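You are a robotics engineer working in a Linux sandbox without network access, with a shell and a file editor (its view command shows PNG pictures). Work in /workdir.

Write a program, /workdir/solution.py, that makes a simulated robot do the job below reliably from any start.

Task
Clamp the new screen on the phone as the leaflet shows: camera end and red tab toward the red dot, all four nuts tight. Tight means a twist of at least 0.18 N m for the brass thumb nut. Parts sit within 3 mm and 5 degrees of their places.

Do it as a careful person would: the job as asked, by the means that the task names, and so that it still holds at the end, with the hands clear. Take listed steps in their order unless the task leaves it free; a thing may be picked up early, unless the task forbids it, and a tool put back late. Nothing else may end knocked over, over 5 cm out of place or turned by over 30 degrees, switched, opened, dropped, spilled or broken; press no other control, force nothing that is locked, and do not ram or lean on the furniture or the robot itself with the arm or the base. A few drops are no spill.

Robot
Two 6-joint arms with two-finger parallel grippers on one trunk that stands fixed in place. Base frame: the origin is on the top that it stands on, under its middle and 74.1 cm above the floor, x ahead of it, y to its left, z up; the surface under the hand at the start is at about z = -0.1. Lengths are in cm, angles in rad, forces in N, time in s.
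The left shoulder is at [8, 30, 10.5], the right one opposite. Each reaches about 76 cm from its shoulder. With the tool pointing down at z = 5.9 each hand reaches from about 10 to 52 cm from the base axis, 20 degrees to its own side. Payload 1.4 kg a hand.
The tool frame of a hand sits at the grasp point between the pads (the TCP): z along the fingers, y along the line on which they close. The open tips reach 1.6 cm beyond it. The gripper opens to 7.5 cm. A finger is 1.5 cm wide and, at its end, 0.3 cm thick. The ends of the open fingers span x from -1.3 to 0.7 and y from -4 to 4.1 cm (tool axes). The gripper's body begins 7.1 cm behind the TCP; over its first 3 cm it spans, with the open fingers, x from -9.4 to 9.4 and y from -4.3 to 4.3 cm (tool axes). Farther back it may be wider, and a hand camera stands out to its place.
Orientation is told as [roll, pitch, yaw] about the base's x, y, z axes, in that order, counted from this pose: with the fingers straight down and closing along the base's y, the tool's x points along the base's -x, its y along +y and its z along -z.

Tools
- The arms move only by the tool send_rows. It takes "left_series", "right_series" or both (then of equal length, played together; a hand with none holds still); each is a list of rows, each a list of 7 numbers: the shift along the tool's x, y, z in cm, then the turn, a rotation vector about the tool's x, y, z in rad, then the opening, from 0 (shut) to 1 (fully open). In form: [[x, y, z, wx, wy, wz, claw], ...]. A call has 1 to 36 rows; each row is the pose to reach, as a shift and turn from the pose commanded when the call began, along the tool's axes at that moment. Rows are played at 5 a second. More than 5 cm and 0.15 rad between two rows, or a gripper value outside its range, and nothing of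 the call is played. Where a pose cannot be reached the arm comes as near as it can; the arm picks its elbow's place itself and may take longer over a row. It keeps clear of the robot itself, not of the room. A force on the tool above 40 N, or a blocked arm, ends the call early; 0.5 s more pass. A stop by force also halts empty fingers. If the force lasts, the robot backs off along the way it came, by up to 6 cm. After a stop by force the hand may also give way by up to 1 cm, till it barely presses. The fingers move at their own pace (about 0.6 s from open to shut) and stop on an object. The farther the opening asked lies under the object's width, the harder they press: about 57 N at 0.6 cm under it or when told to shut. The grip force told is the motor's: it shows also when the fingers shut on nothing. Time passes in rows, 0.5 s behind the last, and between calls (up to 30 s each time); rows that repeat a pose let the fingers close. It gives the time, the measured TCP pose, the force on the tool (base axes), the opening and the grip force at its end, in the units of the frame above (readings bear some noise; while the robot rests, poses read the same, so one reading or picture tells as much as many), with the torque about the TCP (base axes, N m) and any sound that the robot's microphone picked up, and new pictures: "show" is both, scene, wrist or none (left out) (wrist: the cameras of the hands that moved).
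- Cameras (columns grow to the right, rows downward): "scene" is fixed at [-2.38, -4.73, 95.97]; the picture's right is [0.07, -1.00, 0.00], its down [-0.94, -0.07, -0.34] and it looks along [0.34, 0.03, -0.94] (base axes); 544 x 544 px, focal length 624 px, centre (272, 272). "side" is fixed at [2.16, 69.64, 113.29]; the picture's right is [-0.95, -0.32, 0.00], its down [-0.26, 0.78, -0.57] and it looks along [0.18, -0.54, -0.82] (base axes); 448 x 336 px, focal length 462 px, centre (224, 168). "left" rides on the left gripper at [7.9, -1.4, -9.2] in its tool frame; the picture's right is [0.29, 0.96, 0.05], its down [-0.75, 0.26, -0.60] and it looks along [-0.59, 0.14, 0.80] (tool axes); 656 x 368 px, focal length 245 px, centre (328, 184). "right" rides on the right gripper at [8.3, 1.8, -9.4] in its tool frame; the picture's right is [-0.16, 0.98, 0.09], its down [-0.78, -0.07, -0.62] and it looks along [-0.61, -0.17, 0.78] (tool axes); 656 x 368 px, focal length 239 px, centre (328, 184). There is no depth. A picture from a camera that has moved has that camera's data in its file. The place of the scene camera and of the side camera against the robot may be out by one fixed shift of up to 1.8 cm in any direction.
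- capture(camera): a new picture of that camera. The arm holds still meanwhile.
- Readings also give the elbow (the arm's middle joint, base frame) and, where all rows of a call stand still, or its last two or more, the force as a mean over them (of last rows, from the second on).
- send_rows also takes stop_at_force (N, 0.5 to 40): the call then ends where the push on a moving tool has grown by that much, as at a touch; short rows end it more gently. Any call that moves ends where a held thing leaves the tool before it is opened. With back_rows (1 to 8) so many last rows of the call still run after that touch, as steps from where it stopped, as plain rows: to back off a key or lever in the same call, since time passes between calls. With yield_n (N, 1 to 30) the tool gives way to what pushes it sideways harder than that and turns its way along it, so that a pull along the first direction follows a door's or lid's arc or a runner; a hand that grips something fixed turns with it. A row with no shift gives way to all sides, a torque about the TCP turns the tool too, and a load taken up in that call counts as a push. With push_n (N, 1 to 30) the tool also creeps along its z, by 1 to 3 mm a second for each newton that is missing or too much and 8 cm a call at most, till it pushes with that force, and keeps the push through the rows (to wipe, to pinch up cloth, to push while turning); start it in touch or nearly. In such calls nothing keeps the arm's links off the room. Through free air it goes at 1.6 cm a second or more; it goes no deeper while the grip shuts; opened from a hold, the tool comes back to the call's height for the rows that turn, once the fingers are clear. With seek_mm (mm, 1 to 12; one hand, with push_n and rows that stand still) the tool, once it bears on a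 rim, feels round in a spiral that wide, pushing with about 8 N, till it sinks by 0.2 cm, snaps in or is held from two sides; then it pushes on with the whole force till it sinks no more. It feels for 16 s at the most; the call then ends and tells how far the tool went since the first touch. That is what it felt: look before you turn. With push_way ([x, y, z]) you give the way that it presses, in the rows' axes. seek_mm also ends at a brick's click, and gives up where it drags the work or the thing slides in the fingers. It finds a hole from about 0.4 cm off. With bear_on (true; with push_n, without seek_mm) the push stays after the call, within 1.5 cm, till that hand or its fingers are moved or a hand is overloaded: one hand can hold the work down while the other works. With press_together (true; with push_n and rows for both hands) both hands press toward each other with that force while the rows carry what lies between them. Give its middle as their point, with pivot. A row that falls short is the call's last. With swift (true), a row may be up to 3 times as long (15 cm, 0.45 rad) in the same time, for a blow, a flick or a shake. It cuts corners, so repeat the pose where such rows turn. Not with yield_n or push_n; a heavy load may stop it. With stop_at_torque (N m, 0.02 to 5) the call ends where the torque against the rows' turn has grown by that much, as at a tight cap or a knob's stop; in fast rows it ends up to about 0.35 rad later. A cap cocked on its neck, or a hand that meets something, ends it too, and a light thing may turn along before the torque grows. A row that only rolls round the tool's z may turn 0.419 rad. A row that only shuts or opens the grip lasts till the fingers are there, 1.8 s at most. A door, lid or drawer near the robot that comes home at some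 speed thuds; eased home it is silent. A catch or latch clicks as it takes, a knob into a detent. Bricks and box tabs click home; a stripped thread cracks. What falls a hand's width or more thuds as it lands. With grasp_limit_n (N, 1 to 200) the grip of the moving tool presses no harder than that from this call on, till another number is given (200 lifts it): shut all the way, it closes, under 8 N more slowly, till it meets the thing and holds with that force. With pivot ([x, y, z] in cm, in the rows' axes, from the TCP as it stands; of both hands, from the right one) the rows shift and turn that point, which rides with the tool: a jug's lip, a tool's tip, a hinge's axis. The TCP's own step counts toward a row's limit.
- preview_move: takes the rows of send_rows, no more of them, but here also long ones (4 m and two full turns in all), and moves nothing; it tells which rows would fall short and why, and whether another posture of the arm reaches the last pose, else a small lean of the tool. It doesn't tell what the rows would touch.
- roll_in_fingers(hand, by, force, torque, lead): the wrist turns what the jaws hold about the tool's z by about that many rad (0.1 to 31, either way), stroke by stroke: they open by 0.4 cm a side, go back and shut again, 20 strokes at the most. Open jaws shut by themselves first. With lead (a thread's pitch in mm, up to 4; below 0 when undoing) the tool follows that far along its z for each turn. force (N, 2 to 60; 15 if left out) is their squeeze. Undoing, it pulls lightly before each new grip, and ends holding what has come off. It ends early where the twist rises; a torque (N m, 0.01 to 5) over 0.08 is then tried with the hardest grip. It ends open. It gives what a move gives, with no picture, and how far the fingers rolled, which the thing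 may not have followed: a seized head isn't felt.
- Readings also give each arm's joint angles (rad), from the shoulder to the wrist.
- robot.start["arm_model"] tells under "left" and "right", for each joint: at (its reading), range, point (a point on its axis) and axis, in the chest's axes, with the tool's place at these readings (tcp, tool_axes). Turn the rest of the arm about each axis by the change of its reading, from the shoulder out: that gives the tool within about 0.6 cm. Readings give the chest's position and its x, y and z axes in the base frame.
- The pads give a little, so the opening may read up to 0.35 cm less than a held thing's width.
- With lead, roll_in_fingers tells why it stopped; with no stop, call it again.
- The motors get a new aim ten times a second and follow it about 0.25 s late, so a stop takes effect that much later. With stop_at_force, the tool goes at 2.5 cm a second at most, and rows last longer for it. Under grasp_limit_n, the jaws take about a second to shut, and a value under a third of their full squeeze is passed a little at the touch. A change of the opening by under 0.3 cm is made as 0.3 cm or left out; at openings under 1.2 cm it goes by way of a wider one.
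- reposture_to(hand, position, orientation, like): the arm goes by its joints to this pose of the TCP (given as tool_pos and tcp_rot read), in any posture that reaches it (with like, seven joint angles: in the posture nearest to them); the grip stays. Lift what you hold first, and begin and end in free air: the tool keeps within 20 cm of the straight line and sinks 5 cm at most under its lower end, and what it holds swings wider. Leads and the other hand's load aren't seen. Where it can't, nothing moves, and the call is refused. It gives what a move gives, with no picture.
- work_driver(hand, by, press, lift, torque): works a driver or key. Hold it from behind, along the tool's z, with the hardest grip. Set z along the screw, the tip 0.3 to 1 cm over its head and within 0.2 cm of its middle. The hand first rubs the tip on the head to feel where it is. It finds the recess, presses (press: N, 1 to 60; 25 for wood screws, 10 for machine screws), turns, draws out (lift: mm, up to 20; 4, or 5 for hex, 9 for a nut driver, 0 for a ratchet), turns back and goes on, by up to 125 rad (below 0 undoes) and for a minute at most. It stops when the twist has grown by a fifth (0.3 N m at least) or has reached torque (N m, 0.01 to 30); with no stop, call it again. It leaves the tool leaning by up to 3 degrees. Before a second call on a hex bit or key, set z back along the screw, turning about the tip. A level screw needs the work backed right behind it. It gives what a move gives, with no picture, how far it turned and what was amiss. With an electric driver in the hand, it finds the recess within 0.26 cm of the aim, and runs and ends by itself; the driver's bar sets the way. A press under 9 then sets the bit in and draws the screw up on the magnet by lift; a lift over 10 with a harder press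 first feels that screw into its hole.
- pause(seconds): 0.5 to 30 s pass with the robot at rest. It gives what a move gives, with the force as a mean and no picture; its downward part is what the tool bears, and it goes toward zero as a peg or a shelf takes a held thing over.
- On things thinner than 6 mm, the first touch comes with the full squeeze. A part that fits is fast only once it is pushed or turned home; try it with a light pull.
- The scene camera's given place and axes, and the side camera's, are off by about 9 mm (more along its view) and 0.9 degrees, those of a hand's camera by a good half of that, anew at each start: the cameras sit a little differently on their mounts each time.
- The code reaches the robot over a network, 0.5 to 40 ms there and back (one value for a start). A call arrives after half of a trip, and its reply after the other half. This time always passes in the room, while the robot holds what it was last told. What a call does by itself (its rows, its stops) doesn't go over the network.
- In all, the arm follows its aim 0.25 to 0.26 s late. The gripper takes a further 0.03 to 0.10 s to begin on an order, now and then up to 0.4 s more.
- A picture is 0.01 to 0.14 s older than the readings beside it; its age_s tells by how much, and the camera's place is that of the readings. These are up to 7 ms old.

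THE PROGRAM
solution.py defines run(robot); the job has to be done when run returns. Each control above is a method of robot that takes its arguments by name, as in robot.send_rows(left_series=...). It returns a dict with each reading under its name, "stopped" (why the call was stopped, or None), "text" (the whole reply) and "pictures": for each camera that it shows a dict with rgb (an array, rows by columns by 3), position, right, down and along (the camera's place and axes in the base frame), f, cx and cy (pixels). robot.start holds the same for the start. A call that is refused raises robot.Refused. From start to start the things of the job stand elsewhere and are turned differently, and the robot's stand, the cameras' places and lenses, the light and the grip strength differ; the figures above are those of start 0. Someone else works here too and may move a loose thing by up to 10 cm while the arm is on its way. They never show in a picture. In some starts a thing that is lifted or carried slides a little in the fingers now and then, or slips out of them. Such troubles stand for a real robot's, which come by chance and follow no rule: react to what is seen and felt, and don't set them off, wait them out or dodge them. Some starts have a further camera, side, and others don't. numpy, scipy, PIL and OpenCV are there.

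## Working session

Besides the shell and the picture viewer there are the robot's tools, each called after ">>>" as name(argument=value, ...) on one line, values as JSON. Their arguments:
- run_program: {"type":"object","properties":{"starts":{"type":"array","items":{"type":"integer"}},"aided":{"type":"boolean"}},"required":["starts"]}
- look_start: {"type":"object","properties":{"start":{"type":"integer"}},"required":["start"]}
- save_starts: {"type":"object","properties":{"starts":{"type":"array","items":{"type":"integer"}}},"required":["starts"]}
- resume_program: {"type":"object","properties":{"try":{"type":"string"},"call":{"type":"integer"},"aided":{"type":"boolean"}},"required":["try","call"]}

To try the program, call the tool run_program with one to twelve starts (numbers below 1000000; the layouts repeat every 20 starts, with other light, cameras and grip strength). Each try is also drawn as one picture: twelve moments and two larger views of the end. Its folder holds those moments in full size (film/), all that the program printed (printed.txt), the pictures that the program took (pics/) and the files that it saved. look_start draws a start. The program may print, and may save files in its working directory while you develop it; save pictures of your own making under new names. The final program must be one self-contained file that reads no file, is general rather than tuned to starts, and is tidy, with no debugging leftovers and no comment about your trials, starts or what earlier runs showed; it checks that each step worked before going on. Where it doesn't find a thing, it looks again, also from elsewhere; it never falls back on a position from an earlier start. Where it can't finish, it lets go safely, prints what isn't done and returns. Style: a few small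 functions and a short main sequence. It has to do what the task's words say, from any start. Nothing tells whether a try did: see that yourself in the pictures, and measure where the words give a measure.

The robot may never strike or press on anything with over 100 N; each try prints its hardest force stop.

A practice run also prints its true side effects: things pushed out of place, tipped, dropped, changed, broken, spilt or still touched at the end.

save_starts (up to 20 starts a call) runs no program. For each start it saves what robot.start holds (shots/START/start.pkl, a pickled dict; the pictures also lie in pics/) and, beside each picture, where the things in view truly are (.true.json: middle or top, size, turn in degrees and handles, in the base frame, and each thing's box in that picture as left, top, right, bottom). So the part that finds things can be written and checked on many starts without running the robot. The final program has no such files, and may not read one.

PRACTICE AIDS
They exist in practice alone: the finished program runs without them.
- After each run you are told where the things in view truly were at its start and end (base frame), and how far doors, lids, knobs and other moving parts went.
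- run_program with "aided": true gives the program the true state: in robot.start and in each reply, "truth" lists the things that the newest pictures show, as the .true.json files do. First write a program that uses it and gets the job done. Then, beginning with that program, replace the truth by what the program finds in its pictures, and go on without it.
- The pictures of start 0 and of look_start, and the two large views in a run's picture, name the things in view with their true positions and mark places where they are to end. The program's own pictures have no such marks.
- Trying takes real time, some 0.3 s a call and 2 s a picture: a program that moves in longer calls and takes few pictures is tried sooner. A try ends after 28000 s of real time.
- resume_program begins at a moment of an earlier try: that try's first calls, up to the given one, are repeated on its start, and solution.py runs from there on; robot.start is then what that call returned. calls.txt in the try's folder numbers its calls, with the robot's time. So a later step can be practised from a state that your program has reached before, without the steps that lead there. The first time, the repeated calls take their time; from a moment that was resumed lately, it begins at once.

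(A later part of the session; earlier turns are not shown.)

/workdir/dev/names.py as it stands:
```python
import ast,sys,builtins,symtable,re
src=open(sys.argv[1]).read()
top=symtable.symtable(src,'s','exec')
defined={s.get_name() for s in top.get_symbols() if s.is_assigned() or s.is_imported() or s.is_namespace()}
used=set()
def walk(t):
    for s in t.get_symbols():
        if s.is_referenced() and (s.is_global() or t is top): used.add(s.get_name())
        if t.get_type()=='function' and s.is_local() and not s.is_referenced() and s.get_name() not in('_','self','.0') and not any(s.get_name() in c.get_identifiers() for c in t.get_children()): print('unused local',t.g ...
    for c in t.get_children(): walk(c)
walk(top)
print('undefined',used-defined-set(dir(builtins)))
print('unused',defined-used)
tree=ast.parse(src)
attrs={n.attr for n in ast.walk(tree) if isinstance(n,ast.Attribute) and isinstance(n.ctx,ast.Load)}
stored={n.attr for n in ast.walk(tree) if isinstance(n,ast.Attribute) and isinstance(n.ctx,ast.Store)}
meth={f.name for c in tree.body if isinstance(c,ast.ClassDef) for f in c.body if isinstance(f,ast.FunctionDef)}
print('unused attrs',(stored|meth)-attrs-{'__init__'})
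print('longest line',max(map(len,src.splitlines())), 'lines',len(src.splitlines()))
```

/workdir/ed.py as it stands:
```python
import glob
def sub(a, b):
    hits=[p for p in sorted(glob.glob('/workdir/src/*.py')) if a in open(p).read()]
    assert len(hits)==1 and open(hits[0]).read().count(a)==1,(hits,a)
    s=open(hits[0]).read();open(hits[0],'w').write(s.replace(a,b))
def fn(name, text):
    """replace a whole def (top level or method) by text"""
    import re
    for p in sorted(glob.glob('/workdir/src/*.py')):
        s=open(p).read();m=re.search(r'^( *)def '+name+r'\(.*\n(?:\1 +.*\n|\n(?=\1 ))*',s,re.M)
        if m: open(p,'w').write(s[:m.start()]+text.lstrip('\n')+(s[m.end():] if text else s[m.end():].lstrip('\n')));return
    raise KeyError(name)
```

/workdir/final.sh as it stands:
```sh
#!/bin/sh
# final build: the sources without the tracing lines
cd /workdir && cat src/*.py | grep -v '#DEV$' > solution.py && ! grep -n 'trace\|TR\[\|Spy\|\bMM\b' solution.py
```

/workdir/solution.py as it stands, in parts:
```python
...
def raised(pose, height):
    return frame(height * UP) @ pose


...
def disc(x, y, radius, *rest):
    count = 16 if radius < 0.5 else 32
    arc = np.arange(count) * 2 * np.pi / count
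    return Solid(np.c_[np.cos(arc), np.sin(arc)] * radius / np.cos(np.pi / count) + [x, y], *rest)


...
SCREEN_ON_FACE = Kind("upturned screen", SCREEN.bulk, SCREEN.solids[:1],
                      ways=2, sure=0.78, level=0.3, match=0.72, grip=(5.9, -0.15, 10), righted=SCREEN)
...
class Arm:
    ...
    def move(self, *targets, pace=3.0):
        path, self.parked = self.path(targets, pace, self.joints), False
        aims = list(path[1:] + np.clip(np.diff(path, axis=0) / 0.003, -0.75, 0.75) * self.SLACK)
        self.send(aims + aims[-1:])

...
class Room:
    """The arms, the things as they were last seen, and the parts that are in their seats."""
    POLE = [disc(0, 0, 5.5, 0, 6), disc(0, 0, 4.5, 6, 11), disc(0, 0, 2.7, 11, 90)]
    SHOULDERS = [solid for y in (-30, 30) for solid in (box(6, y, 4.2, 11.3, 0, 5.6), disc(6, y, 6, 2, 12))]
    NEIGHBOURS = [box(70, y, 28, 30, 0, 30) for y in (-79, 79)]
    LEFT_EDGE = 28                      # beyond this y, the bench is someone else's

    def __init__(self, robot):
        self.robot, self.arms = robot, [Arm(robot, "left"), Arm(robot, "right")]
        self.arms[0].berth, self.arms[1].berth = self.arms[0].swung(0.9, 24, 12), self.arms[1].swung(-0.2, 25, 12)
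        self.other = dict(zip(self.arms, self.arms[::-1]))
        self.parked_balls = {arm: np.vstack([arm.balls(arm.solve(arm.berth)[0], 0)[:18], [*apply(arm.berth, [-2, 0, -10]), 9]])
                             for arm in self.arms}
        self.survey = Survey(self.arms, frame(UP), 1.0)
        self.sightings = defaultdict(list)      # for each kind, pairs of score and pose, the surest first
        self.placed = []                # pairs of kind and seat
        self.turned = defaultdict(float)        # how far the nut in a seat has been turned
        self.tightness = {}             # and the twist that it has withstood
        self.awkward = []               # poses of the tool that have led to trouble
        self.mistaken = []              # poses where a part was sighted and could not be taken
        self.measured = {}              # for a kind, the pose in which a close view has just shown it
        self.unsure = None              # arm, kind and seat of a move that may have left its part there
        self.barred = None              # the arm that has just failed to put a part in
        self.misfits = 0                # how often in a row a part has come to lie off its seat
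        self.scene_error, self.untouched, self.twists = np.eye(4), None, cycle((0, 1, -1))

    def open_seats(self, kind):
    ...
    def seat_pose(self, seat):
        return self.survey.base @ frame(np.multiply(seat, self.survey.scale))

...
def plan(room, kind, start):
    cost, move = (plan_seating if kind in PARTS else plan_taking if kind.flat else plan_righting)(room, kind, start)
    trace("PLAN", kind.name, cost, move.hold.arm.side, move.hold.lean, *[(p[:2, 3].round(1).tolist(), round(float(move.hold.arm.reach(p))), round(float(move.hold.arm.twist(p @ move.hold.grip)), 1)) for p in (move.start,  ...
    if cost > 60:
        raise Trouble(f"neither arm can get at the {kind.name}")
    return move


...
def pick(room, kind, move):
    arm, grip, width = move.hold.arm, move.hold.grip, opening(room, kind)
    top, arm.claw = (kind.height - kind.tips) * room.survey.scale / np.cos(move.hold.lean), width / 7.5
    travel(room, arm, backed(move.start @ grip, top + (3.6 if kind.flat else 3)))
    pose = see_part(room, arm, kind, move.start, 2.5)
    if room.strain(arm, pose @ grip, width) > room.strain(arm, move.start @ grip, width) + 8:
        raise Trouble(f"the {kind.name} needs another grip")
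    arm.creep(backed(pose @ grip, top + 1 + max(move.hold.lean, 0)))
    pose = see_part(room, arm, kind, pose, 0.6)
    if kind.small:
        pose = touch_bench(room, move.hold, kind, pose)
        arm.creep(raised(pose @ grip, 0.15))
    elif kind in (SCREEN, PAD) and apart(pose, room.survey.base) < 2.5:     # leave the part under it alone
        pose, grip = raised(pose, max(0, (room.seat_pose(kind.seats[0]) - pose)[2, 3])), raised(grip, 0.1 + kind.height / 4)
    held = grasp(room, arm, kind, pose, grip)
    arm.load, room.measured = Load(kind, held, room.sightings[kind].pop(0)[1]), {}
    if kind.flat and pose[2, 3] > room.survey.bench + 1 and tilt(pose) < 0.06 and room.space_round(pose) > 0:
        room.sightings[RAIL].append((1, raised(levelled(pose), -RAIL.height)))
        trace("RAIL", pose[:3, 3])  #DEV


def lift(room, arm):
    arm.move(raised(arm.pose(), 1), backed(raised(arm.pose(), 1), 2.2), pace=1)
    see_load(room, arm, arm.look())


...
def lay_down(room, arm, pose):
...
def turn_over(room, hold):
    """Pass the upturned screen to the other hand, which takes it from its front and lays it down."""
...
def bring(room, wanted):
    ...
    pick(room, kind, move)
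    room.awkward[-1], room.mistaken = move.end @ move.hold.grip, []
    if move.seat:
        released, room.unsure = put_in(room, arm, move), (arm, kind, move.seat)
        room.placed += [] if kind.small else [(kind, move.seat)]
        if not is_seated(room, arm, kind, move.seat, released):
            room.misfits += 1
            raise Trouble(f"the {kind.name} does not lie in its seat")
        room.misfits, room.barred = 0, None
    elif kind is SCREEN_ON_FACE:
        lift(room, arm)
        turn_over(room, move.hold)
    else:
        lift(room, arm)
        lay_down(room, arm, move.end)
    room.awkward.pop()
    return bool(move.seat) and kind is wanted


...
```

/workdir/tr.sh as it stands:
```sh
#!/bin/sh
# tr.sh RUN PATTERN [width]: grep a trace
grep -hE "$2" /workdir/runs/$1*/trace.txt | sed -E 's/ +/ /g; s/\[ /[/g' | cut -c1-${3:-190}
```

>>> run_program(starts=[137,87,124,92], aided=true)

```text
start 137: the program crashed; ended at 1304 s after 2064 calls; force stops 0; side effects: none; picture: runs/052_start137/film.png
truly, at the start (base frame, cm): press base middle [17.2, -2.1, 2.1], turned 14.0 degrees; screenless phone middle [27.9, 13.2, 1.0], turned 179.0 degrees; red-tabbed screen middle [26.5, 23.5, 0.7], turned -176.0 degrees; orange press pad middle [40.7, 17.3, -0.4], turned -80.0 degrees; press plate middle [39.8, -1.1, 0.8], turned -52.0 degrees; white stop sleeve middle [13.7, -21.7, 0.5], turned 74.0 degrees; white stop sleeve middle [35.4, -15.7, 0.5], turned -49.0 degrees; white stop sleeve middle [25.7, -33.5, 0.5], turned -175.0 degrees; white stop sleeve middle [18.8, -19.0, 0.5], turned 19.0 degrees; brass thumb nut middle [25.7, -24.2, -0.2], turned 142.0 degrees; brass thumb nut middle [32.0, -20.3, -0.2], turned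 110.0 degrees; brass thumb nut middle [47.3, -28.9, -0.2], turned -77.0 degrees; brass thumb nut middle [41.7, -24.2, -0.2], turned -100.0 degrees; green button middle [35.1, 33.6, -0.4], turned -43.0 degrees; charge gauge middle [25.5, 39.4, 0.5], turned -83.0 degrees; torch block middle [32.0, 48.5, -0.1], turned 161.0 degrees
truly, at the end (base frame, cm): press base middle [17.2, -2.1, 2.1], turned 14.0 degrees; screenless phone middle [17.3, -2.0, 1.5], turned 14.0 degrees; red-tabbed screen middle [17.2, -2.0, 2.0], turned 14.0 degrees; press plate middle [17.3, -2.0, 4.9], turned 14.0 degrees; white stop sleeve middle [23.4, -5.4, 1.9], turned -170.0 degrees; white stop sleeve middle [13.3, -7.9, 1.9], turned -73.0 degrees; white stop sleeve middle [11.1, 1.3, 1.9], turned 9.0 degrees; white stop sleeve middle [21.1, 3.8, 1.9], turned -17.0 degrees; brass thumb nut middle [25.7, -24.2, -0.2], turned 142.0 degrees; brass thumb nut middle [32.0, -20.3, -0.2], turned 110.0 degrees; brass thumb nut middle [47.3, -28.9, -0.2], turned -77.0 degrees; brass thumb nut middle [41.7, -24.2, -0.2], turned -100.0 degrees; charging board middle [24.1, 50.8, 1.0], turned -83.0 degrees; red fuse middle [24.8, 44.8, 0.5], turned -83.0 degrees; charge gauge middle [25.5, 39.4, 0.5], turned -83.0 degrees; blue port block middle [30.1, 55.3, 0.0], turned 164.0 degrees
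pose is now the measured one).
Trying again, as the right arm was stopped (stopped in row 4 (right hand): the held thing left the tool; the commanded pose is now the measured one).
Trying again, as the pad needs another grip.
Trying again, as the left arm was stopped (stopped in row 4 (left hand): the held thing left the tool; the commanded pose is now the measured one).
Trying again, as the pad needs another grip.
Trying again, as the pad is not held well.
Trying again, as something keeps the pad off its seat.
Trying again, as the screen does not go in.
Trying again, as the sleeve needs another grip.
Trying again, as the sleeve needs another grip.
Trying again, as the sleeve needs another grip.
Trying again, as the sleeve needs another grip.
Traceback (most recent call last):
  File "solution.py", line 1598, in run
    persist(room, *steps[0][1:])
    ~~~~~~~^^^^^^^^^^^^^^^^^^^^^
  File "solution.py", line 1581, in persist
    if step(room, *arguments):
       ~~~~^^^^^^^^^^^^^^^^^^
  File "solution.py", line 1676, in bring
    TR[kind.name, n] = 1; plant(room, kind)
                          ~~~~~^^^^^^^^^^^^
  File "solution.py", line 1664, in plant
    pick(room, kind, move); lift(room, arm); lay_down(room, arm, move.end); room.sightings[kind].pop(0); park(room, arm)
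    ~~~~^^^^^^^^^^^^^^^^^^
  File "solution.py", line 1277, in pick
    travel(room, arm, backed(move.start @ grip, top + (3.6 if kind.flat else 3)))
    ~~~~~~^^^^^^^^^^^^^^^^^^^^^^^^^^^^^^^^^^^^^^^^^^^^^^^^^^^^^^^^^^^^^^^^^^^^^^^
  File "solution.py", line 904, in travel
    park(room, room.other[arm])
    ~~~~^^^^^^^^^^^^^^^^^^^^^^^
  File "solution.py", line 928, in park
    travel(room, arm, arm.berth)
    ~~~~~~^^^^^^^^^^^^^^^^^^^^^^
  File "solution.py", line 921, in travel
    arm.move(first, first, *detour, last, goal)
    ~~~~~~~~^^^^^^^^^^^^^^^^^^^^^^^^^^^^^^^^^^^
  File "solution.py", line 632, in move
    self.send(aims + aims[-1:])
    ~~~~~~~~~^^^^^^^^^^^^^^^^^^
  File "solution.py", line 596, in send
    trace_move(self)  #DEV
    ~~~~~~~~~~^^^^^^
  File "solution.py", line 1615, in trace_move
    if TR['t'] > TR.get('cap', 2600): raise SystemError('dev time cap')
                                      ^^^^^^^^^^^^^^^^^^^^^^^^^^^^^^^^^
SystemError: dev time cap

start 87: the program ran to its end; ended at 962 s after 864 calls; force stops 0; side effects: none; picture: runs/052_start87/film.png
truly, at the start (base frame, cm): press base middle [29.5, -9.8, 2.4], turned 162.0 degrees; screenless phone middle [35.2, 19.0, 1.3], turned 157.0 degrees; red-tabbed screen middle [32.3, 30.0, 1.1], turned 179.0 degrees; orange press pad middle [48.2, 26.5, -0.1], turned -101.0 degrees; press plate middle [45.9, 2.5, 1.1], turned -100.0 degrees; white stop sleeve middle [23.8, -23.1, 0.8], turned -166.0 degrees; white stop sleeve middle [30.8, 3.5, 0.8], turned 14.0 degrees; white stop sleeve middle [21.6, 14.8, 0.8], turned -146.0 degrees; white stop sleeve middle [52.3, 13.6, 0.8], turned 144.0 degrees; brass thumb nut middle [41.9, -16.6, 0.1], turned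 92.0 degrees; brass thumb nut middle [18.9, -25.8, 0.1], turned -142.0 degrees; brass thumb nut middle [37.8, -28.6, 0.1], turned 179.0 degrees; brass thumb nut middle [39.3, -21.6, 0.1], turned -39.0 degrees; charge gauge middle [36.9, 46.0, 0.8], turned -95.0 degrees; corner guard middle [32.5, 44.9, 0.5], turned -120.0 degrees; green button middle [49.6, 44.1, -0.1], turned -100.0 degrees
truly, at the end (base frame, cm): press base middle [29.5, -9.8, 2.4], turned 162.0 degrees; screenless phone middle [29.5, -9.9, 1.8], turned 162.0 degrees; red-tabbed screen middle [29.5, -9.8, 2.3], turned 162.0 degrees; orange press pad middle [29.5, -9.9, 3.0], turned -18.0 degrees; press plate middle [29.4, -9.8, 5.2], turned 162.0 degrees; white stop sleeve middle [23.1, -12.7, 2.2], turned 127.0 degrees; white stop sleeve middle [32.9, -15.9, 2.2], turned -69.0 degrees; white stop sleeve middle [35.8, -6.9, 2.2], turned -170.0 degrees; white stop sleeve middle [26.0, -3.7, 2.2], turned 93.0 degrees; brass thumb nut middle [41.9, -16.6, 0.1], turned 92.0 degrees; brass thumb nut middle [18.9, -25.8, 0.1], turned -142.0 degrees; brass thumb nut middle [23.1, -12.7, 5.9], turned 106.0 degrees; brass thumb nut middle [12.9, -29.0, 0.1], turned -38.0 degrees; corner guard middle [23.4, 54.8, 0.5], turned -89.0 degrees; corner guard middle [32.5, 44.9, 0.5], turned -120.0 degrees; corner guard middle [32.2, 53.1, 0.5], turned -110.0 degrees
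Trying again, as the left arm was stopped (stopped in row 4 (left hand): the held thing left the tool; the commanded pose is now the measured one).
Trying again, as the pad does not go in.
Trying again, as the screen needs another grip.
Trying again, as the fingers get no hold of the screen.
Trying again, as the pad does not lie in its seat.
Trying again, as the sleeve needs another grip.
Trying again, as the right arm was stopped (out of reach).
Trying again, as the right arm was stopped (out of reach).
Trying again, as the fingers get no hold of the nut.
The screen is clamped; the nuts are tight at N m.

start 124: the program crashed; ended at 1300 s after 1136 calls; force stops 0; side effects: sp nut is still touched; picture: runs/052_start124/film.png
truly, at the start (base frame, cm): press base middle [18.8, 11.7, 1.9], turned 155.0 degrees; screenless phone middle [26.7, 25.3, 1.0], turned 172.0 degrees; red-tabbed screen middle [27.3, 34.0, 0.8], turned 164.0 degrees; orange press pad middle [36.6, 28.0, -0.3], turned -92.0 degrees; press plate middle [40.6, 6.9, 0.7], turned -93.0 degrees; white stop sleeve middle [32.8, -0.5, 0.4], turned -89.0 degrees; white stop sleeve middle [15.4, -8.2, 0.4], turned 61.0 degrees; white stop sleeve middle [28.5, -9.2, 0.4], turned -157.0 degrees; white stop sleeve middle [22.3, -10.5, 0.4], turned 89.0 degrees; brass thumb nut middle [30.2, -16.6, -0.2], turned -91.0 degrees; brass thumb nut middle [38.5, -5.9, -0.2], turned 18.0 degrees; brass thumb nut middle [27.2, -4.9, -0.2], turned 44.0 degrees; brass thumb nut middle [33.8, -11.7, -0.2], turned 31.0 degrees; green button middle [35.7, 45.5, -0.3], turned -91.0 degrees; torch block middle [36.4, 50.6, 0.0], turned 144.0 degrees; screen press leaflet middle [57.4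, 6.8, 12.4], turned -93.0 degrees
truly, at the end (base frame, cm): press base middle [18.8, 11.7, 1.9], turned 155.0 degrees; screenless phone middle [18.8, 11.7, 1.4], turned 155.0 degrees; red-tabbed screen middle [18.8, 11.7, 1.8], turned 154.0 degrees; orange press pad middle [18.8, 11.7, 2.4], turned 154.0 degrees; press plate middle [18.7, 11.7, 4.4], turned -25.0 degrees; white stop sleeve middle [16.4, 17.6, 1.7], turned 131.0 degrees; white stop sleeve middle [21.2, 5.9, 1.7], turned -42.0 degrees; white stop sleeve middle [12.8, 9.8, 1.7], turned 154.0 degrees; white stop sleeve middle [24.9, 13.6, 1.7], turned -94.0 degrees; brass thumb nut middle [30.2, -20.4, -0.2], turned -91.0 degrees; brass thumb nut middle [21.2, 5.9, 5.1], turned 149.0 degrees; brass thumb nut middle [27.2, -4.9, -0.2], turned 44.0 degrees; brass thumb nut middle [33.8, -11.7, -0.2], turned 31.0 degrees; corner guard middle [24.1, 47.4, 0.2], turned -92.0 degrees; corner guard middle [16.5, 57.0, 0.2], turned -75.0 degrees; charging board middle [28.5, 62.1, 1.0], turned -93.0 degrees
 in row 6 (right hand): the held thing left the tool; the commanded pose is now the measured one).
Trying again, as the pad does not lie in its seat.
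Trying again, as the fingers get no hold of the pad.
Trying again, as something keeps the pad off its seat.
Trying again, as the left arm was stopped (stopped in row 10 (left hand): the held thing left the tool; the commanded pose is now the measured one).
Trying again, as the right arm was stopped (stopped in row 4 (right hand): the held thing left the tool; the commanded pose is now the measured one).
Trying again, as the right arm was stopped (stopped in row 4 (right hand): the held thing left the tool; the commanded pose is now the measured one).
Trying again, as the left arm was stopped (stopped in row 4 (left hand): the held thing left the tool; the commanded pose is now the measured one).
Trying again, as the screen needs another grip.
Trying again, as the screen does not go in.
Trying again, as the phone needs another grip.
Traceback (most recent call last):
  File "solution.py", line 1598, in run
    persist(room, *steps[0][1:])
    ~~~~~~~^^^^^^^^^^^^^^^^^^^^^
  File "solution.py", line 1581, in persist
    if step(room, *arguments):
       ~~~~^^^^^^^^^^^^^^^^^^
  File "solution.py", line 1677, in bring
    done = _bring(room, kind)
  File "solution.py", line 1468, in bring
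    released, room.unsure = put_in(room, arm, move), (arm, kind, move.seat)
                            ~~~~~~^^^^^^^^^^^^^^^^^
  File "solution.py", line 1408, in put_in
    arm.trim(entry, arm.load.pose[:3, 3], not kind.ways)
    ~~~~~~~~^^^^^^^^^^^^^^^^^^^^^^^^^^^^^^^^^^^^^^^^^^^^
  File "solution.py", line 683, in trim
    self.nudge(0.85 * step)
    ~~~~~~~~~~^^^^^^^^^^^^^
  File "solution.py", line 642, in nudge
    self.send([self.joints + lead + way * abs(step) * min(1, k / rows) for k in range(1, rows + 2)])
    ~~~~~~~~~^^^^^^^^^^^^^^^^^^^^^^^^^^^^^^^^^^^^^^^^^^^^^^^^^^^^^^^^^^^^^^^^^^^^^^^^^^^^^^^^^^^^^^^
  File "solution.py", line 596, in send
    trace_move(self)  #DEV
    ~~~~~~~~~~^^^^^^
  File "solution.py", line 1615, in trace_move
    if TR['t'] > TR.get('cap', 2600): raise SystemError('dev time cap')
                                      ^^^^^^^^^^^^^^^^^^^^^^^^^^^^^^^^^
SystemError: dev time cap

start 92: the program ran to its end; ended at 894 s after 773 calls; force stops 0; side effects: none; picture: runs/052_start92/film.png
truly, at the start (base frame, cm): press base middle [22.1, -10.2, 2.6], turned -75.0 degrees; screenless phone middle [28.7, 21.4, 1.6], turned 170.0 degrees; red-tabbed screen middle [28.7, 30.8, 1.3], turned 173.0 degrees; orange press pad middle [45.2, 26.5, 0.2], turned -110.0 degrees; press plate middle [43.0, 4.3, 1.3], turned -90.0 degrees; white stop sleeve middle [8.9, -17.1, 1.0], turned -138.0 degrees; white stop sleeve middle [31.4, -6.5, 1.0], turned -106.0 degrees; white stop sleeve middle [30.8, 13.0, 1.0], turned 153.0 degrees; white stop sleeve middle [36.2, 14.5, 1.0], turned -35.0 degrees; brass thumb nut middle [13.0, -23.3, 0.4], turned -21.0 degrees; brass thumb nut middle [45.1, -30.0, 0.4], turned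 -138.0 degrees; brass thumb nut middle [17.4, -27.8, 0.4], turned 125.0 degrees; brass thumb nut middle [33.0, -23.8, 0.4], turned -43.0 degrees; green button middle [37.1, 41.1, 0.2], turned -102.0 degrees; charge gauge middle [29.7, 45.9, 1.1], turned -89.0 degrees; torch block middle [40.2, 51.0, 0.5], turned -137.0 degrees
truly, at the end (base frame, cm): press base middle [22.1, -10.3, 2.6], turned -75.0 degrees; red-tabbed screen middle [22.1, -10.3, 2.5], turned -75.0 degrees; orange press pad middle [22.0, -10.2, 3.2], turned 105.0 degrees; press plate middle [22.0, -10.2, 5.3], turned -75.0 degrees; white stop sleeve middle [27.8, -13.9, 2.4], turned 120.0 degrees; white stop sleeve middle [19.0, -16.3, 2.4], turned 167.0 degrees; white stop sleeve middle [16.4, -6.6, 2.4], turned 57.0 degrees; brass thumb nut middle [27.9, -13.9, 5.8], turned -106.0 degrees; brass thumb nut middle [45.1, -30.0, 0.4], turned -138.0 degrees; brass thumb nut middle [17.4, -27.8, 0.4], turned 125.0 degrees; brass thumb nut middle [33.0, -23.8, 0.4], turned -43.0 degrees; corner guard middle [17.0, 49.3, 0.7], turned -34.0 degrees; corner guard middle [25.4, 52.7, 0.7], turned -55.0 degrees; corner guard middle [20.4, 42.1, 0.7], turned -128.0 degrees; charge gauge middle [29.7, 45.9, 1.1], turned -89.0 degrees; charging board middle [29.6, 57.6, 1.6], turned -89.0 degrees
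Trying again, as the pad does not go in.
Trying again, as the screen does not go in.
Trying again, as the right arm was stopped (out of reach).
The screen is clamped; the nuts are tight at N m.
```

```bash
cd /workdir && ./final.sh; for s in 137 124; do echo == $s; ./tr.sh 052_start$s 'TROUBLE|PLAN (pad|screen|phone)|MISPL|SEATED (pad|screen|phone)' 128 | sed 's/the commanded pose.*//; s/was stopped (stopped in//' | sed -n '5,60p'; done
```

```text
== 137
[248 126s] PLAN phone 3.814 right 0.2 ([18.8, -2.1], 31, -0.9) ([18.8, -2.1], 31, -0.9) (0, 0, 0.6)
[264 159s] MISPLACED [2. 0. 0. 0. 0. 0.05] [([19.1, -1.9, 2.4], 17.0, 8)] [([19.1, -1.9, 2.9], 17.0, 8)] [([17.2, -2.1, 2.1], 14
[265 159s] PLAN pad 2.509 left 0 ([41.8, 17.5], 38, -1.1) ([18.2, -2.2], 34, 1.4) (0, 0, 1.55)
[288 193s] SEATED pad 0.917 144 [-0.48 -1.88 7.9 ] 0.125 [([17.2, -2.2, 3.4], 11.0, 8)]
[288 193s] TROUBLE the pad does not lie in its seat 
[290 198s] PLAN pad 4.109 left 0 ([18.9, -1.9], 34, -1.7) ([18.1, -2.4], 35, -1.7) (0, 0, 1.55)
[316 233s] SEATED pad 0.595 116 [4.24 -2.19 8.52] 0.115 [([17.3, -2.3, 3.3], 11.0, 8)]
[316 233s] TROUBLE the pad does not lie in its seat 
[318 241s] PLAN pad 6.857 right 0.4 ([19.2, -1.9], 31, -0.9) ([18.1, -2.5], 30, -1.0) (0, 0, 1.55)
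[323 249s] TROUBLE the right arm was stopped (out of reach) 
[420 257s] PLAN pad 7.526 right 0 ([17.9, -2.5], 30, -1.0) ([18.1, -2.5], 30, -1.0) (0, 0, 1.55)
[427 271s] TROUBLE the right arm  row 4 (right hand): the held thing left the tool; 
[434 281s] PLAN pad 8.5 left 0.4 ([19.2, -1.9], 35, -1.7) ([18.1, -2.5], 35, -1.7) (0, 0, 1.55)
[436 290s] TROUBLE the pad needs another grip 
[529 298s] PLAN pad 13.152 left 0.4 ([18.1, -2.6], 35, 1.4) ([18.1, -2.5], 35, 1.4) (0, 0, 1.55)
[536 315s] TROUBLE the left arm  row 4 (left hand): the held thing left the tool; 
[543 327s] PLAN pad 10.273 left 0 ([19.2, -1.9], 35, -1.8) ([18.1, -2.5], 35, -1.7) (0, 0, 1.55)
[550 342s] TROUBLE the left arm  row 5 (left hand): the held thing left the tool; 
[558 357s] PLAN pad 14.405 left 0.4 ([18.9, -1.9], 34, -1.8) ([18.1, -2.5], 35, -1.7) (0, 0, 1.55)
[560 366s] TROUBLE the pad needs another grip 
[651 374s] PLAN pad 26.64 left 0 ([18.2, -2.4], 35, -1.9) ([43.0, 18.0], 39, -0.1) None
[657 394s] TROUBLE the left arm  row 6 (left hand): the held thing left the tool; 
[754 409s] PLAN pad 26.628 right -0.2 ([18.4, -2.7], 30, 2.1) ([18.1, -2.5], 30, -1.0) (0, 0, 1.55)
[762 434s] TROUBLE the right arm  row 4 (right hand): the held thing left the tool; 
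[859 450s] PLAN pad 30.763 right 0.4 ([18.9, -1.4], 31, -1.0) ([18.1, -2.5], 30, -1.0) (0, 0, 1.55)
[861 461s] TROUBLE the pad needs another grip 
[952 465s] PLAN pad 27.48 left -0.2 ([17.9, -2.1], 34, -1.8) ([18.1, -2.5], 35, -1.7) (0, 0, 1.55)
[959 487s] TROUBLE the left arm  row 4 (left hand): the held thing left the tool; 
[1052 501s] PLAN pad 32.399 left 0.4 ([18.9, -1.4], 34, -1.8) ([18.1, -2.5], 35, -1.7) (0, 0, 1.55)
[1054 516s] TROUBLE the pad needs another grip 
[1142 524s] PLAN pad 37.963 left 0 ([18.2, -2.1], 34, 1.4) ([40.0, 18.0], 36, -1.2) None
[1150 544s] TROUBLE the pad is not held well 
[1167 576s] PLAN pad 24.561 left -0.4 ([16.3, 12.8], 20, 1.2) ([18.1, -2.5], 35, 1.4) (0, 0, 1.55)
[1175 590s] TROUBLE something keeps the pad off its seat 
[1190 614s] SEATED screen 0.261 60 [1.36 -2.08 2.04] 0.035 [([17.9, -2.8, 2.7], 13.0, 8)]
[1194 621s] PLAN screen 46.563 right 0.2 ([19.3, -2.4], 31, -0.9) ([46.0, -15.0], 43, -0.1) None
[1213 651s] PLAN screen 29.537 right 0 ([45.9, -15.0], 43, -0.1) ([18.1, -2.5], 30, -1.0) (0, 0, 1.3)
[1271 710s] TROUBLE the screen does not go in 
[1283 737s] SEATED phone 0.434 262 [2.46 -1.48 1.93] 0.162 [([18.4, -2.4, 2.4], 17.0, 7)]
[1422 748s] PLAN phone 45.748 left 0 ([18.1, -3.0], 35, 1.5) ([43.0, 18.0], 39, 0.0) None
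[1441 778s] PLAN phone 33.35 left 0.4 ([42.9, 18.0], 39, 0.0) ([17.9, -3.0], 35, 1.4) (0, 0, 0.6)
[1472 814s] SEATED phone 0.827 348 [-0.51 0.49 1.16] 0.004 [([17.3, -2.0, 1.5], 14.0, 0)]
[1473 814s] PLAN screen 34.02 right 0.4 ([46.8, -12.8], 44, -0.2) ([17.9, -3.0], 30, -1.0) (0, 0, 1.3)
[1502 853s] SEATED screen 0.825 128 [-0.01 0.63 0.16] 0.004 [([17.2, -2.1, 2.0], 13.0, 0)]
[1503 853s] PLAN pad 24.959 left -0.4 ([16.2, 12.9], 20, 1.2) ([17.9, -3.1], 35, -1.7) (0, 0, 1.55)
[1524 887s] SEATED pad 0.976 124 [-0.25 0.89 1.18] 0.002 [([17.1, -2.1, 2.7], -167.0, 0)]
[1606 948s] TROUBLE the sleeve needs another grip 
[1763 1072s] TROUBLE the sleeve needs another grip 
[1794 1081s] TROUBLE the sleeve needs another grip 
[1910 1152s] TROUBLE the sleeve needs another grip 
== 124
[68 98s] PLAN phone 3.432 left 0.2 ([18.1, 11.9], 22, 0.5) ([18.1, 11.9], 22, 0.5) (0, 0, 0.6)
[82 116s] MISPLACED [-1.2 0. 0. 0. 0. 0. ] [([20.0, 11.2, 2.2], 155.0, 8)] [([19.6, 11.4, 2.5], 155.0, 8), ([57.4, 6.8, 12.4], -
[83 116s] PLAN pad 4.356 left 0.2 ([35.7, 28.0], 30, -1.5) ([18.1, 11.9], 22, 0.5) (0, 0, 1.55)
[102 141s] SEATED pad 0.794 87 [0.72 1.89 6.54] 0.126 [([18.6, 11.6, 3.0], -27.0, 8)]
[102 141s] TROUBLE the pad does not lie in its seat 
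[104 146s] PLAN pad 5.481 right 0.2 ([18.1, 11.6], 43, 1.4) ([18.1, 11.9], 44, 1.4) (0, 0, 1.55)
[111 162s] TROUBLE the right arm  row 4 (right hand): the held thing left the tool; 
[118 174s] PLAN pad 9.637 left 0.2 ([18.1, 11.8], 22, 0.6) ([18.1, 11.9], 22, 0.5) (0, 0, 1.55)
[125 187s] TROUBLE the fingers get no hold of the pad 
[127 192s] PLAN pad 11.451 right 0.2 ([18.0, 11.8], 43, 1.4) ([18.1, 11.9], 44, 1.4) (0, 0, 1.55)
[133 206s] TROUBLE the right arm  row 6 (right hand): the held thing left the tool; 
[140 218s] PLAN pad 13.773 right 0.4 ([17.8, 11.8], 43, -1.8) ([18.1, 11.9], 44, 1.4) (0, 0, 1.55)
[165 253s] SEATED pad 0.563 75 [-0.59 -2.88 3.47] 0.051 [([18.8, 12.0, 3.1], 156.0, 8)]
[165 253s] TROUBLE the pad does not lie in its seat 
[167 260s] PLAN pad 20.307 left -0.2 ([18.3, 12.2], 22, 0.6) ([17.8, 11.9], 22, 0.5) (0, 0, 1.55)
[174 272s] TROUBLE the fingers get no hold of the pad 
[176 277s] PLAN pad 19.025 left 0.4 ([17.7, 12.3], 21, 0.6) ([17.8, 11.9], 22, 0.5) (0, 0, 1.55)
[184 291s] TROUBLE something keeps the pad off its seat 
[185 294s] TROUBLE the left arm  row 10 (left hand): the held thing left the tool; 
[194 309s] SEATED screen 0.14 59 [-1.16 -0.55 1.72] 0.026 [([19.2, 11.8, 2.5], 159.0, 8)]
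[198 315s] PLAN screen 26.128 right -0.2 ([18.8, 12.0], 44, 1.5) ([17.8, 11.9], 44, 1.4) (0, 0, 1.3)
[205 339s] TROUBLE the right arm  row 4 (right hand): the held thing left the tool; 
[213 352s] PLAN screen 29.488 right 0 ([18.5, 11.7], 44, -1.7) ([34.0, -24.0], 29, -0.0) None
[220 376s] TROUBLE the right arm  row 4 (right hand): the held thing left the tool; 
[228 387s] PLAN screen 29.098 left -0.2 ([18.5, 12.0], 22, 0.6) ([17.8, 11.9], 22, 0.5) (0, 0, 1.3)
[235 411s] TROUBLE the left arm  row 4 (left hand): the held thing left the tool; 
[243 422s] PLAN screen 33.115 right 0.4 ([18.5, 12.0], 44, 1.5) ([17.8, 11.9], 44, 1.4) (0, 0, 1.3)
[245 443s] TROUBLE the screen needs another grip 
[248 450s] PLAN screen 38.497 right -0.2 ([17.9, 12.0], 44, 1.4) ([17.8, 11.9], 44, 1.4) (0, 0, 1.3)
[321 538s] TROUBLE the screen does not go in 
[334 567s] SEATED phone 0.179 151 [2.09 -0.71 -0.58] 0.084 [([20.0, 11.2, 2.2], 155.0, 8)]
[338 575s] PLAN phone 34.918 right 0 ([19.6, 11.4], 44, 1.5) ([37.0, -21.0], 32, -0.7) None
[340 586s] TROUBLE the phone needs another grip 
[342 593s] PLAN phone 35.54 left 0.4 ([19.3, 11.4], 23, 0.5) ([17.9, 12.0], 22, 0.5) (0, 0, 0.6)
[381 637s] SEATED phone 0.935 341 [1.19 -0.16 1.21] 0.002 [([18.8, 11.7, 1.4], 155.0, 0)]
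[472 637s] PLAN screen 26.851 right -0.2 ([19.4, -17.7], 18, 1.4) ([17.9, 11.9], 44, -1.8) (0, 0, 1.3)
[499 679s] SEATED screen 0.88 126 [0.36 -0.2 0.94] 0.008 [([18.8, 11.7, 1.8], 155.0, 0)]
[502 685s] PLAN pad 41.91 left -0.2 ([27.5, 22.8], 23, 0.1) ([17.9, 11.9], 22, 0.5) (0, 0, 1.55)
[522 720s] SEATED pad 0.877 145 [1.11 -1.32 1.34] 0.009 [([18.8, 11.8, 2.4], 154.0, 0)]
```

```bash
cd /workdir && cmp solution.py old/solution_049.py | head -1; tail -3 solution.py; for spec in "137 420 428" "137 543 551" "124 104 126" "124 228 236"; do set -- $spec; echo == $1; awk -v a=$2 -v b=$3 '{n=substr($1,2)+0} n>=a&&n<=b' runs/052_start$1/trace.txt | grep -vE 'sweep|=====|direct|detour' | tr -s ' ' | cut -c1-150; done; grep -m1 -B1 'out of reach)' runs/052_start137/trace.txt | cut -c1-600
```

```text
solution.py old/solution_049.py differ: byte 40697, line 766
        persist(room, clear_hands, tries=3)
    except Trouble as trouble:
        print(f"Not done: clearing the hands, as {trouble}.")
== 137
[420 257s] PLAN pad 7.526 right 0 ([17.9, -2.5], 30, -1.0) ([18.1, -2.5], 30, -1.0) (0, 0, 1.55)
[421 264s] mv r [16.91 -2.9 9.48] lag [ 6 15 3 -10 15 21] F [-0.2, -0.4, 1.6] w 7.47 0.0 
[422 264s] see pad 0.898 140 [0.9] [ 2.7 -2.32 -1.59 -5.61 3.86 -5.77] [([17.3, -2.3, 3.3], 11.0, 8)]
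[423 266s] mv r [17.64 -2.53 7.08] lag [-12 15 14 -10 16 14] F [0.1, 0.8, 1.1] w 7.47 0.0 
[424 266s] see pad 0.91 141 [0.91] [-0.1 0.81 -0.77 1.51 -0.78 0.63] [([17.3, -2.3, 3.3], 11.0, 8)]
[425 268s] mv r [17.91 -2.66 5.54] lag [-10 19 16 -14 17 -16] F [-1.3, -0.1, 2.3] w 7.47 0.1 
[425 268s] down 0 [ 0.19 -0.07 1.49 1.33 -0.49 -9.27]
[426 270s] mv r [17.92 -2.68 5.46] lag [-6 15 6 -6 9 -8] F [-1.0, -0.6, 4.4] w 5.8 7.5 
[427 271s] mv r [17.64 -2.89 7.79] lag [0 0 0 0 0 0] F [1.3, 0.8, -1.6] w 4.07 0.1 [('stopped', 'stopped in row 4 (right hand): the held thing left th
[427 271s] TROUBLE the right arm was stopped (stopped in row 4 (right hand): the held thing left the tool; the commanded pose is now the measured one)
== 137
[543 327s] PLAN pad 10.273 left 0 ([19.2, -1.9], 35, -1.8) ([18.1, -2.5], 35, -1.7) (0, 0, 1.55)
[544 335s] mv l [18.84 -1.58 8.49] lag [ -4 25 3 -16 7 -21] F [0.0, 0.4, 2.1] w 7.5 0.1 
[545 335s] see pad 0.893 176 [0.89] [ 10.79 7.21 11.43 2.6 140.43 -29.07] [([17.4, -2.4, 3.3], 11.0, 8)]
[546 338s] mv l [17.7 -2.97 6.8 ] lag [ 10 21 13 -15 21 12] F [0.9, -0.6, 2.0] w 7.5 0.1 
[547 338s] see pad 0.92 144 [0.92] [-1.45 0.65 1.08 -6.24 2.94 1.06] [([17.4, -2.4, 3.3], 11.0, 8)]
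[548 339s] mv l [17.99 -2.89 5.53] lag [-10 22 10 -13 18 -12] F [-0.9, -0.7, 1.0] w 7.5 0.1 
[548 339s] down 0 [ 0.76 0.04 -0.08 1.01 -3.56 -0.44]
[549 341s] mv l [18.02 -2.85 5.48] lag [-6 14 7 -9 7 -7] F [-0.5, 1.4, 1.2] w 5.88 9.2 
[550 342s] mv l [17.68 -2.7 7.33] lag [0 0 0 0 0 0] F [0.4, 0.1, -2.1] w 4.52 0.0 [('stopped', 'stopped in row 5 (left hand): the held thing left the 
[550 342s] TROUBLE the left arm was stopped (stopped in row 5 (left hand): the held thing left the tool; the commanded pose is now the measured one) 
== 124
[104 146s] PLAN pad 5.481 right 0.2 ([18.1, 11.6], 43, 1.4) ([18.1, 11.9], 44, 1.4) (0, 0, 1.55)
[105 153s] mv r [19.09 10.94 8.93] lag [ -3 1 24 -30 -11 -23] F [1.4, 3.1, 2.2] w 6.99 0.1 
[106 153s] see pad 0.82 118 [0.82] [ -0.51 -0.46 11.8 -3.46 102.15 -41.66] [([18.6, 11.6, 3.0], -27.0, 8)]
[107 156s] mv r [18.42 11.57 6.99] lag [ 10 29 9 -12 17 16] F [0.3, -0.7, 0.7] w 6.99 0.1 
[108 156s] see pad 0.918 143 [0.92] [ 3.38 0.11 0.05 -3.61 32.05 -1.78] [([18.6, 11.6, 3.0], -27.0, 8)]
[109 157s] mv r [17.82 11.83 5.07] lag [ 10 24 17 -18 15 19] F [1.3, -0.4, 2.6] w 6.99 0.1 
[109 157s] down 0 [-0.36 0.31 -0.13 3.62 -2.63 2.98]
[110 160s] mv r [17.8 11.86 5.08] lag [ 2 15 9 -8 -1 7] F [0.0, 0.4, 4.8] w 5.28 4.6 
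[111 162s] mv r [17.92 11.68 7.42] lag [0 0 0 0 0 0] F [0.1, 0.2, 0.0] w 2.5 0.0 [('stopped', 'stopped in row 4 (right hand): the held thing left the 
[111 162s] TROUBLE the right arm was stopped (stopped in row 4 (right hand): the held thing left the tool; the commanded pose is now the measured one)
[116 168s] mv r [17.89 11.7 7.42] lag [0 0 0 0 0 0] F [0.8, 0.0, 0.3] w 1.61 0.1 
[117 174s] mv r [ 30.28 -35.01 11.88] lag [ 1 11 -16 9 1 17] F [-4.2, 0.3, -2.3] w 1.61 0.1 
[118 174s] PLAN pad 9.637 left 0.2 ([18.1, 11.8], 22, 0.6) ([18.1, 11.9], 22, 0.5) (0, 0, 1.55)
[119 180s] mv l [17.19 12.34 7.81] lag [ 9 5 15 -15 12 19] F [-0.2, 1.4, 2.2] w 6.97 0.0 
[120 180s] see pad 0.803 104 [0.8] [ -3.57 -2.89 14.24 17.14 -84.55 -19.06] [([18.7, 11.6, 3.0], -26.0, 8)]
[121 182s] mv l [16.66 11.97 6.83] lag [ 8 -17 16 -15 20 13] F [2.7, -0.9, 1.2] w 6.97 0.1 
[122 182s] see pad 0.92 141 [0.92] [ 2.06 1.48 -4.28 -11.26 -46.79 -16.2 ] [([18.7, 11.6, 3.0], -26.0, 8)]
[123 184s] mv l [17.43 11.92 4.96] lag [ -7 -20 21 -21 23 -15] F [-0.1, -3.5, 2.0] w 6.97 0.1 
[123 184s] down 0 [-0.22 0.84 0.77 -1.08 -5.16 5.38]
[124 185s] mv l [17.56 11.9 5.16] lag [-7 -4 8 -7 3 -7] F [0.1, 0.1, 1.3] w 4.63 0.0 
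[125 187s] mv l [17.62 11.93 5.17] lag [-3 -3 8 -7 3 -6] F [-0.9, -1.9, 0.0] w 6.94 0.1 
[125 187s] TROUBLE the fingers get no hold of the pad 
[126 192s] mv l [20.68 48.82 11.76] lag [ -1 4 -14 9 -15 -7] F [-0.5, -0.7, -2.5] w 6.94 0.0 
== 124
[228 387s] PLAN screen 29.098 left -0.2 ([18.5, 12.0], 22, 0.6) ([17.8, 11.9], 22, 0.5) (0, 0, 1.3)
[229 404s] mv l [19.56 11.95 6.92] lag [ 4 21 4 -10 -8 19] F [0.5, -0.1, 1.3] w 7.15 0.0 
[230 404s] see screen 0.804 102 [0.8] [ 7.1 2.39 12.87 9.63 82. -63.65] [([18.9, 11.7, 2.4], 158.0, 8)]
[231 406s] mv l [18.01 11.81 5.69] lag [ 8 -26 18 -16 14 13] F [4.8, -2.8, 0.8] w 7.15 0.0 
[232 406s] see screen 0.875 118 [0.88] [ 0.99 0.75 -1.22 -0.86 33.72 -1.36] [([18.9, 11.7, 2.4], 158.0, 8)]
[233 408s] mv l [17.65 12.02 4.36] lag [ 9 -22 14 -14 16 16] F [3.8, -1.9, -0.2] w 7.15 0.0 
[233 408s] down 0 [-0.45 -0.37 -0.09 -2.74 1.45 -1.81]
[234 409s] mv l [17.67 12.03 4.32] lag [ 7 -14 7 -7 9 7] F [1.2, -0.5, 2.0] w 5.41 13.9 
[235 411s] mv l [17.58 12.23 6.49] lag [0 0 0 0 0 0] F [-1.0, 0.4, -1.0] w 2.73 0.0 [('stopped', 'stopped in row 4 (left hand): the held thing left th
[235 411s] TROUBLE the left arm was stopped (stopped in row 4 (left hand): the held thing left the tool; the commanded pose is now the measured one) 
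[323 249s]   mv r [17.09 -2.69  6.29] lag [0 0 0 0 0 0] F [-0.8, 0.6, 2.6] w 7.47 0.0 [('right hand out of reach, approached as far as the arm can', "row 4 (row 4: the arm would meet the robot's body; short by 0.3 cm and 0.0 rad)")]
[323 249s] TROUBLE the right arm was stopped (out of reach) 
```

```bash
cd /workdir && for s in 137 87 124 92; do echo == $s; grep -E 'TROUBLE|PLAN (sleeve|nut|lying)|PLANT|SEATED (sleeve|nut)|out of reach, app' runs/052_start$s/trace.txt | awk '/PLANT/{f=1} f' | tr -s ' ' | sed "s/lag.*as far as the arm can//; s/SEATED \([a-z]*\).*/SEATED \1/; s/the arm would meet the robot//g" | cut -c1-135 | head -24; done
```

```text
== 137
[1572 929s] PLANTED sleeve [ 12.4 -27. ] 23.498
[1604 929s] PLAN sleeve 27.735 right -0.55 ([12.4, -27.0], 7, -0.4) ([28.0, -18.0], 25, 0.7) None
[1606 948s] TROUBLE the sleeve needs another grip 
[1635 952s] PLAN sleeve 1.108 right 0 ([15.2, -21.3], 13, -0.8) ([23.9, -6.8], 29, 1.2) (5.029, -4.623, 0)
[1680 1006s] SEATED sleeve
[1681 1006s] NOPLANT
[1682 1006s] PLAN sleeve 0.357 right 0 ([36.9, -15.3], 34, -0.1) ([13.8, -8.7], 23, -1.4) (-5.029, -4.623, 0)
[1724 1059s] SEATED sleeve
[1761 1068s] PLAN sleeve 9.796 right -0.2 ([14.2, -25.6], 9, -0.9) ([16.0, -15.0], 18, -0.2) None
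[1763 1072s] TROUBLE the sleeve needs another grip 
[1792 1075s] PLAN sleeve 0.557 right 0 ([20.2, -18.6], 18, 0.1) ([22.2, 2.5], 36, -1.3) (5.029, 4.623, 0)
[1794 1081s] TROUBLE the sleeve needs another grip 
[1823 1084s] PLAN sleeve 9.672 right 0 ([18.5, -20.2], 16, -0.3) ([22.2, 2.5], 36, -1.3) (5.029, 4.623, 0)
[1871 1139s] SEATED sleeve
[1908 1146s] PLAN sleeve 11.254 right -0.4 ([14.2, -25.6], 9, -1.2) ([22.0, -15.0], 22, -0.4) None
[1910 1152s] TROUBLE the sleeve needs another grip 
[1941 1155s] PLAN sleeve 42.081 right -0.55 ([11.9, -27.1], 7, -0.4) ([28.0, -18.0], 25, 0.7) None
[1966 1202s] PLAN sleeve 0.406 right 0 ([27.9, -18.1], 25, -0.1) ([12.0, 0.6], 31, 0.8) (-5.029, 4.623, 0)
[2009 1254s] SEATED sleeve
== 87
[335 466s] PLANTED sleeve [ 12.8 -29. ] 33.191
[372 466s] PLAN sleeve 35.837 right -0.65 ([12.8, -29.0], 7, -0.5) ([28.0, -30.0], 22, -0.8) None
[374 489s] TROUBLE the sleeve needs another grip 
[408 492s] PLAN sleeve 0.397 right 0 ([23.5, -22.8], 19, 0.0) ([23.0, -12.4], 24, -1.5) (5.029, 4.623, 0)
[454 545s] SEATED sleeve
[455 545s] NOPLANT
[456 545s] PLAN sleeve 2.789 left 0 ([52.4, 13.8], 49, 1.9) ([26.0, -3.5], 39, 1.5) (5.029, -4.623, 0)
[498 599s] SEATED sleeve
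[538 607s] PLAN sleeve 47.686 right -0.65 ([12.4, -28.6], 7, -0.6) ([25.0, -24.0], 20, -0.7) None
[546 637s] mv r [ 13.02 -29.08 2.18] ', "row 2 (row 2: 's body; short by 0.3 cm and 0.0 rad)")]
[546 637s] TROUBLE the right arm was stopped (out of reach) 
[552 645s] PLAN sleeve 0.56 right 0 ([30.7, 3.7], 42, -0.2) ([32.8, -15.5], 30, -1.2) (-5.029, 4.623, 0)
[582 681s] SEATED sleeve
[625 687s] PLAN sleeve 53.073 right -0.65 ([12.5, -28.5], 7, -0.9) ([25.0, -24.0], 20, -0.7) None
[650 736s] PLAN sleeve 0.582 right 0 ([24.4, -23.9], 19, 0.1) ([35.7, -6.6], 38, -1.4) (-5.029, -4.623, 0)
[690 783s] SEATED sleeve
[776 853s] mv r [ 13.05 -29.21 4.41] ', "row 5 (row 5: 's body; short by 0.8 cm and 0.0 rad)")]
[776 853s] TROUBLE the right arm was stopped (out of reach) 
[805 860s] PLAN nut 58.158 right -0.65 ([12.6, -28.5], 7, -0.6) ([13.0, -12.0], 19, 0.4) None
[823 905s] TROUBLE the fingers get no hold of the nut 
[825 908s] PLAN nut 1.051 right 0 ([37.5, -28.3], 32, -0.1) ([23.1, -12.4], 25, 1.8) (5.029, 4.623, 3.56)
[862 959s] SEATED nut
== 124
[570 764s] PLANTED sleeve [ 13.8 -30.5] 13.827
[602 764s] PLAN sleeve 17.224 right -0.65 ([13.8, -30.5], 8, -0.3) ([28.0, -30.0], 22, -0.8) None
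[682 818s] PLAN sleeve 0.393 left 0 ([14.6, -7.9], 39, 0.2) ([20.1, 5.8], 28, -1.4) (-5.029, 4.623, 0)
[733 886s] SEATED sleeve
[771 931s] PLANTED sleeve [ 12.2 -24.5] 15.164
[790 931s] PLAN sleeve 15.99 right -0.55 ([12.2, -24.5], 8, -0.3) ([16.0, -6.0], 26, 0.8) None
[815 983s] PLAN sleeve 0.502 right 0 ([27.7, -9.0], 30, 0.0) ([11.8, 9.9], 40, -1.5) (5.029, 4.623, 0)
[858 1034s] SEATED sleeve
[859 1034s] PLAN sleeve 0.768 right 0 ([29.4, -28.8], 23, -0.0) ([24.0, 13.3], 47, -1.6) (-5.029, -4.623, 0)
[898 1082s] SEATED sleeve
[953 1082s] PLAN sleeve 0.665 left 0 ([16.7, -5.8], 37, 0.1) ([15.7, 17.5], 16, 1.2) (5.029, -4.623, 0)
[990 1135s] SEATED sleeve
[1063 1214s] PLANTED nut [ 13.8 -30.5] 13.203
[1083 1214s] PLAN nut 18.139 right -0.65 ([13.8, -30.5], 8, -0.3) ([28.0, -21.0], 24, -0.8) None
[1110 1268s] PLAN nut 1.306 right 0 ([37.7, -5.7], 40, 0.1) ([20.1, 5.6], 38, 1.8) (-5.029, 4.623, 3.56)
== 92
[508 645s] NOPLANT
[539 645s] PLAN sleeve 10.936 right 0 ([9.6, -17.1], 13, -0.5) ([28.9, -13.6], 28, -1.5) (5.029, 4.623, 0)
[582 702s] SEATED sleeve
[583 702s] PLAN sleeve 0.603 left 0 ([37.0, 14.6], 35, -0.3) ([26.1, -4.1], 40, -1.4) (-5.029, 4.623, 0)
[618 746s] SEATED sleeve
[619 746s] PLAN sleeve 0.487 right 0 ([32.1, -6.5], 35, 0.1) ([19.9, -16.1], 20, -1.3) (5.029, -4.623, 0)
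[658 798s] SEATED sleeve
[693 840s] NOPLANT
[740 840s] PLAN nut 7.723 right 0 ([13.7, -23.3], 10, -0.7) ([28.7, -13.7], 28, 1.8) (5.029, 4.623, 3.56)
[772 890s] SEATED nut
```

```bash
cd /workdir && cat > /tmp/e.py <<'EOF'
from ed import *
sub("disc(6, y, 6, 2, 12)", "disc(6, y, 5.6, 2, 12)")
sub("""        pose, grip = raised(pose, max(0, (room.seat_pose(kind.seats[0]) - pose)[2, 3])), raised(grip, 0.1 + kind.height / 4)
""", """        pose, grip = raised(pose, max(0, (room.seat_pose(kind.seats[0]) - pose)[2, 3])), raised(grip, next(room.margins))
""")
sub("""        self.scene_error, self.untouched, self.twists = np.eye(4), None, cycle((0, 1, -1))
""", """        self.twists = cycle((0, 1, -1))         # the sides from which to look at a seat again
        self.margins = cycle((0.15, 0.08, 0))   # how much higher to grip a part that lies on another
        self.scene_error, self.untouched = np.eye(4), None
""")
sub("""    if cost > 60:
        raise""", """    if cost > 60:
        room.awkward = room.awkward[2:]
        raise""")
sub("""        room.misfits, room.barred = 0, None
    elif kind is SCREEN_ON_FACE:
        lift(room, arm)
        turn_over(room, move.hold)
    else:
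        lift(room, arm)
        lay_down(room, arm, move.end)
    room.awkward.pop()
    return bool(move.seat) and kind is wanted
""", """        room.misfits, room.barred, room.awkward = 0, None, []
        return kind is wanted
    lift(room, arm)
    if kind is SCREEN_ON_FACE:
        turn_over(room, move.hold)
    else:
        lay_down(room, arm, move.end)
    room.awkward.pop()
    return False
""")
EOF
PYTHONPATH=. python3 /tmp/e.py && ./final.sh && python3 dev/names.py solution.py | tail -4; diff old/solution_049.py solution.py | grep -c '^>' ; cp solution.py old/solution_053.py; rm -rf old/src_053; cp -r src old/src_053
```

```text
undefined set()
unused {'run'}
unused attrs set()
longest line 138 lines 1569
41
```

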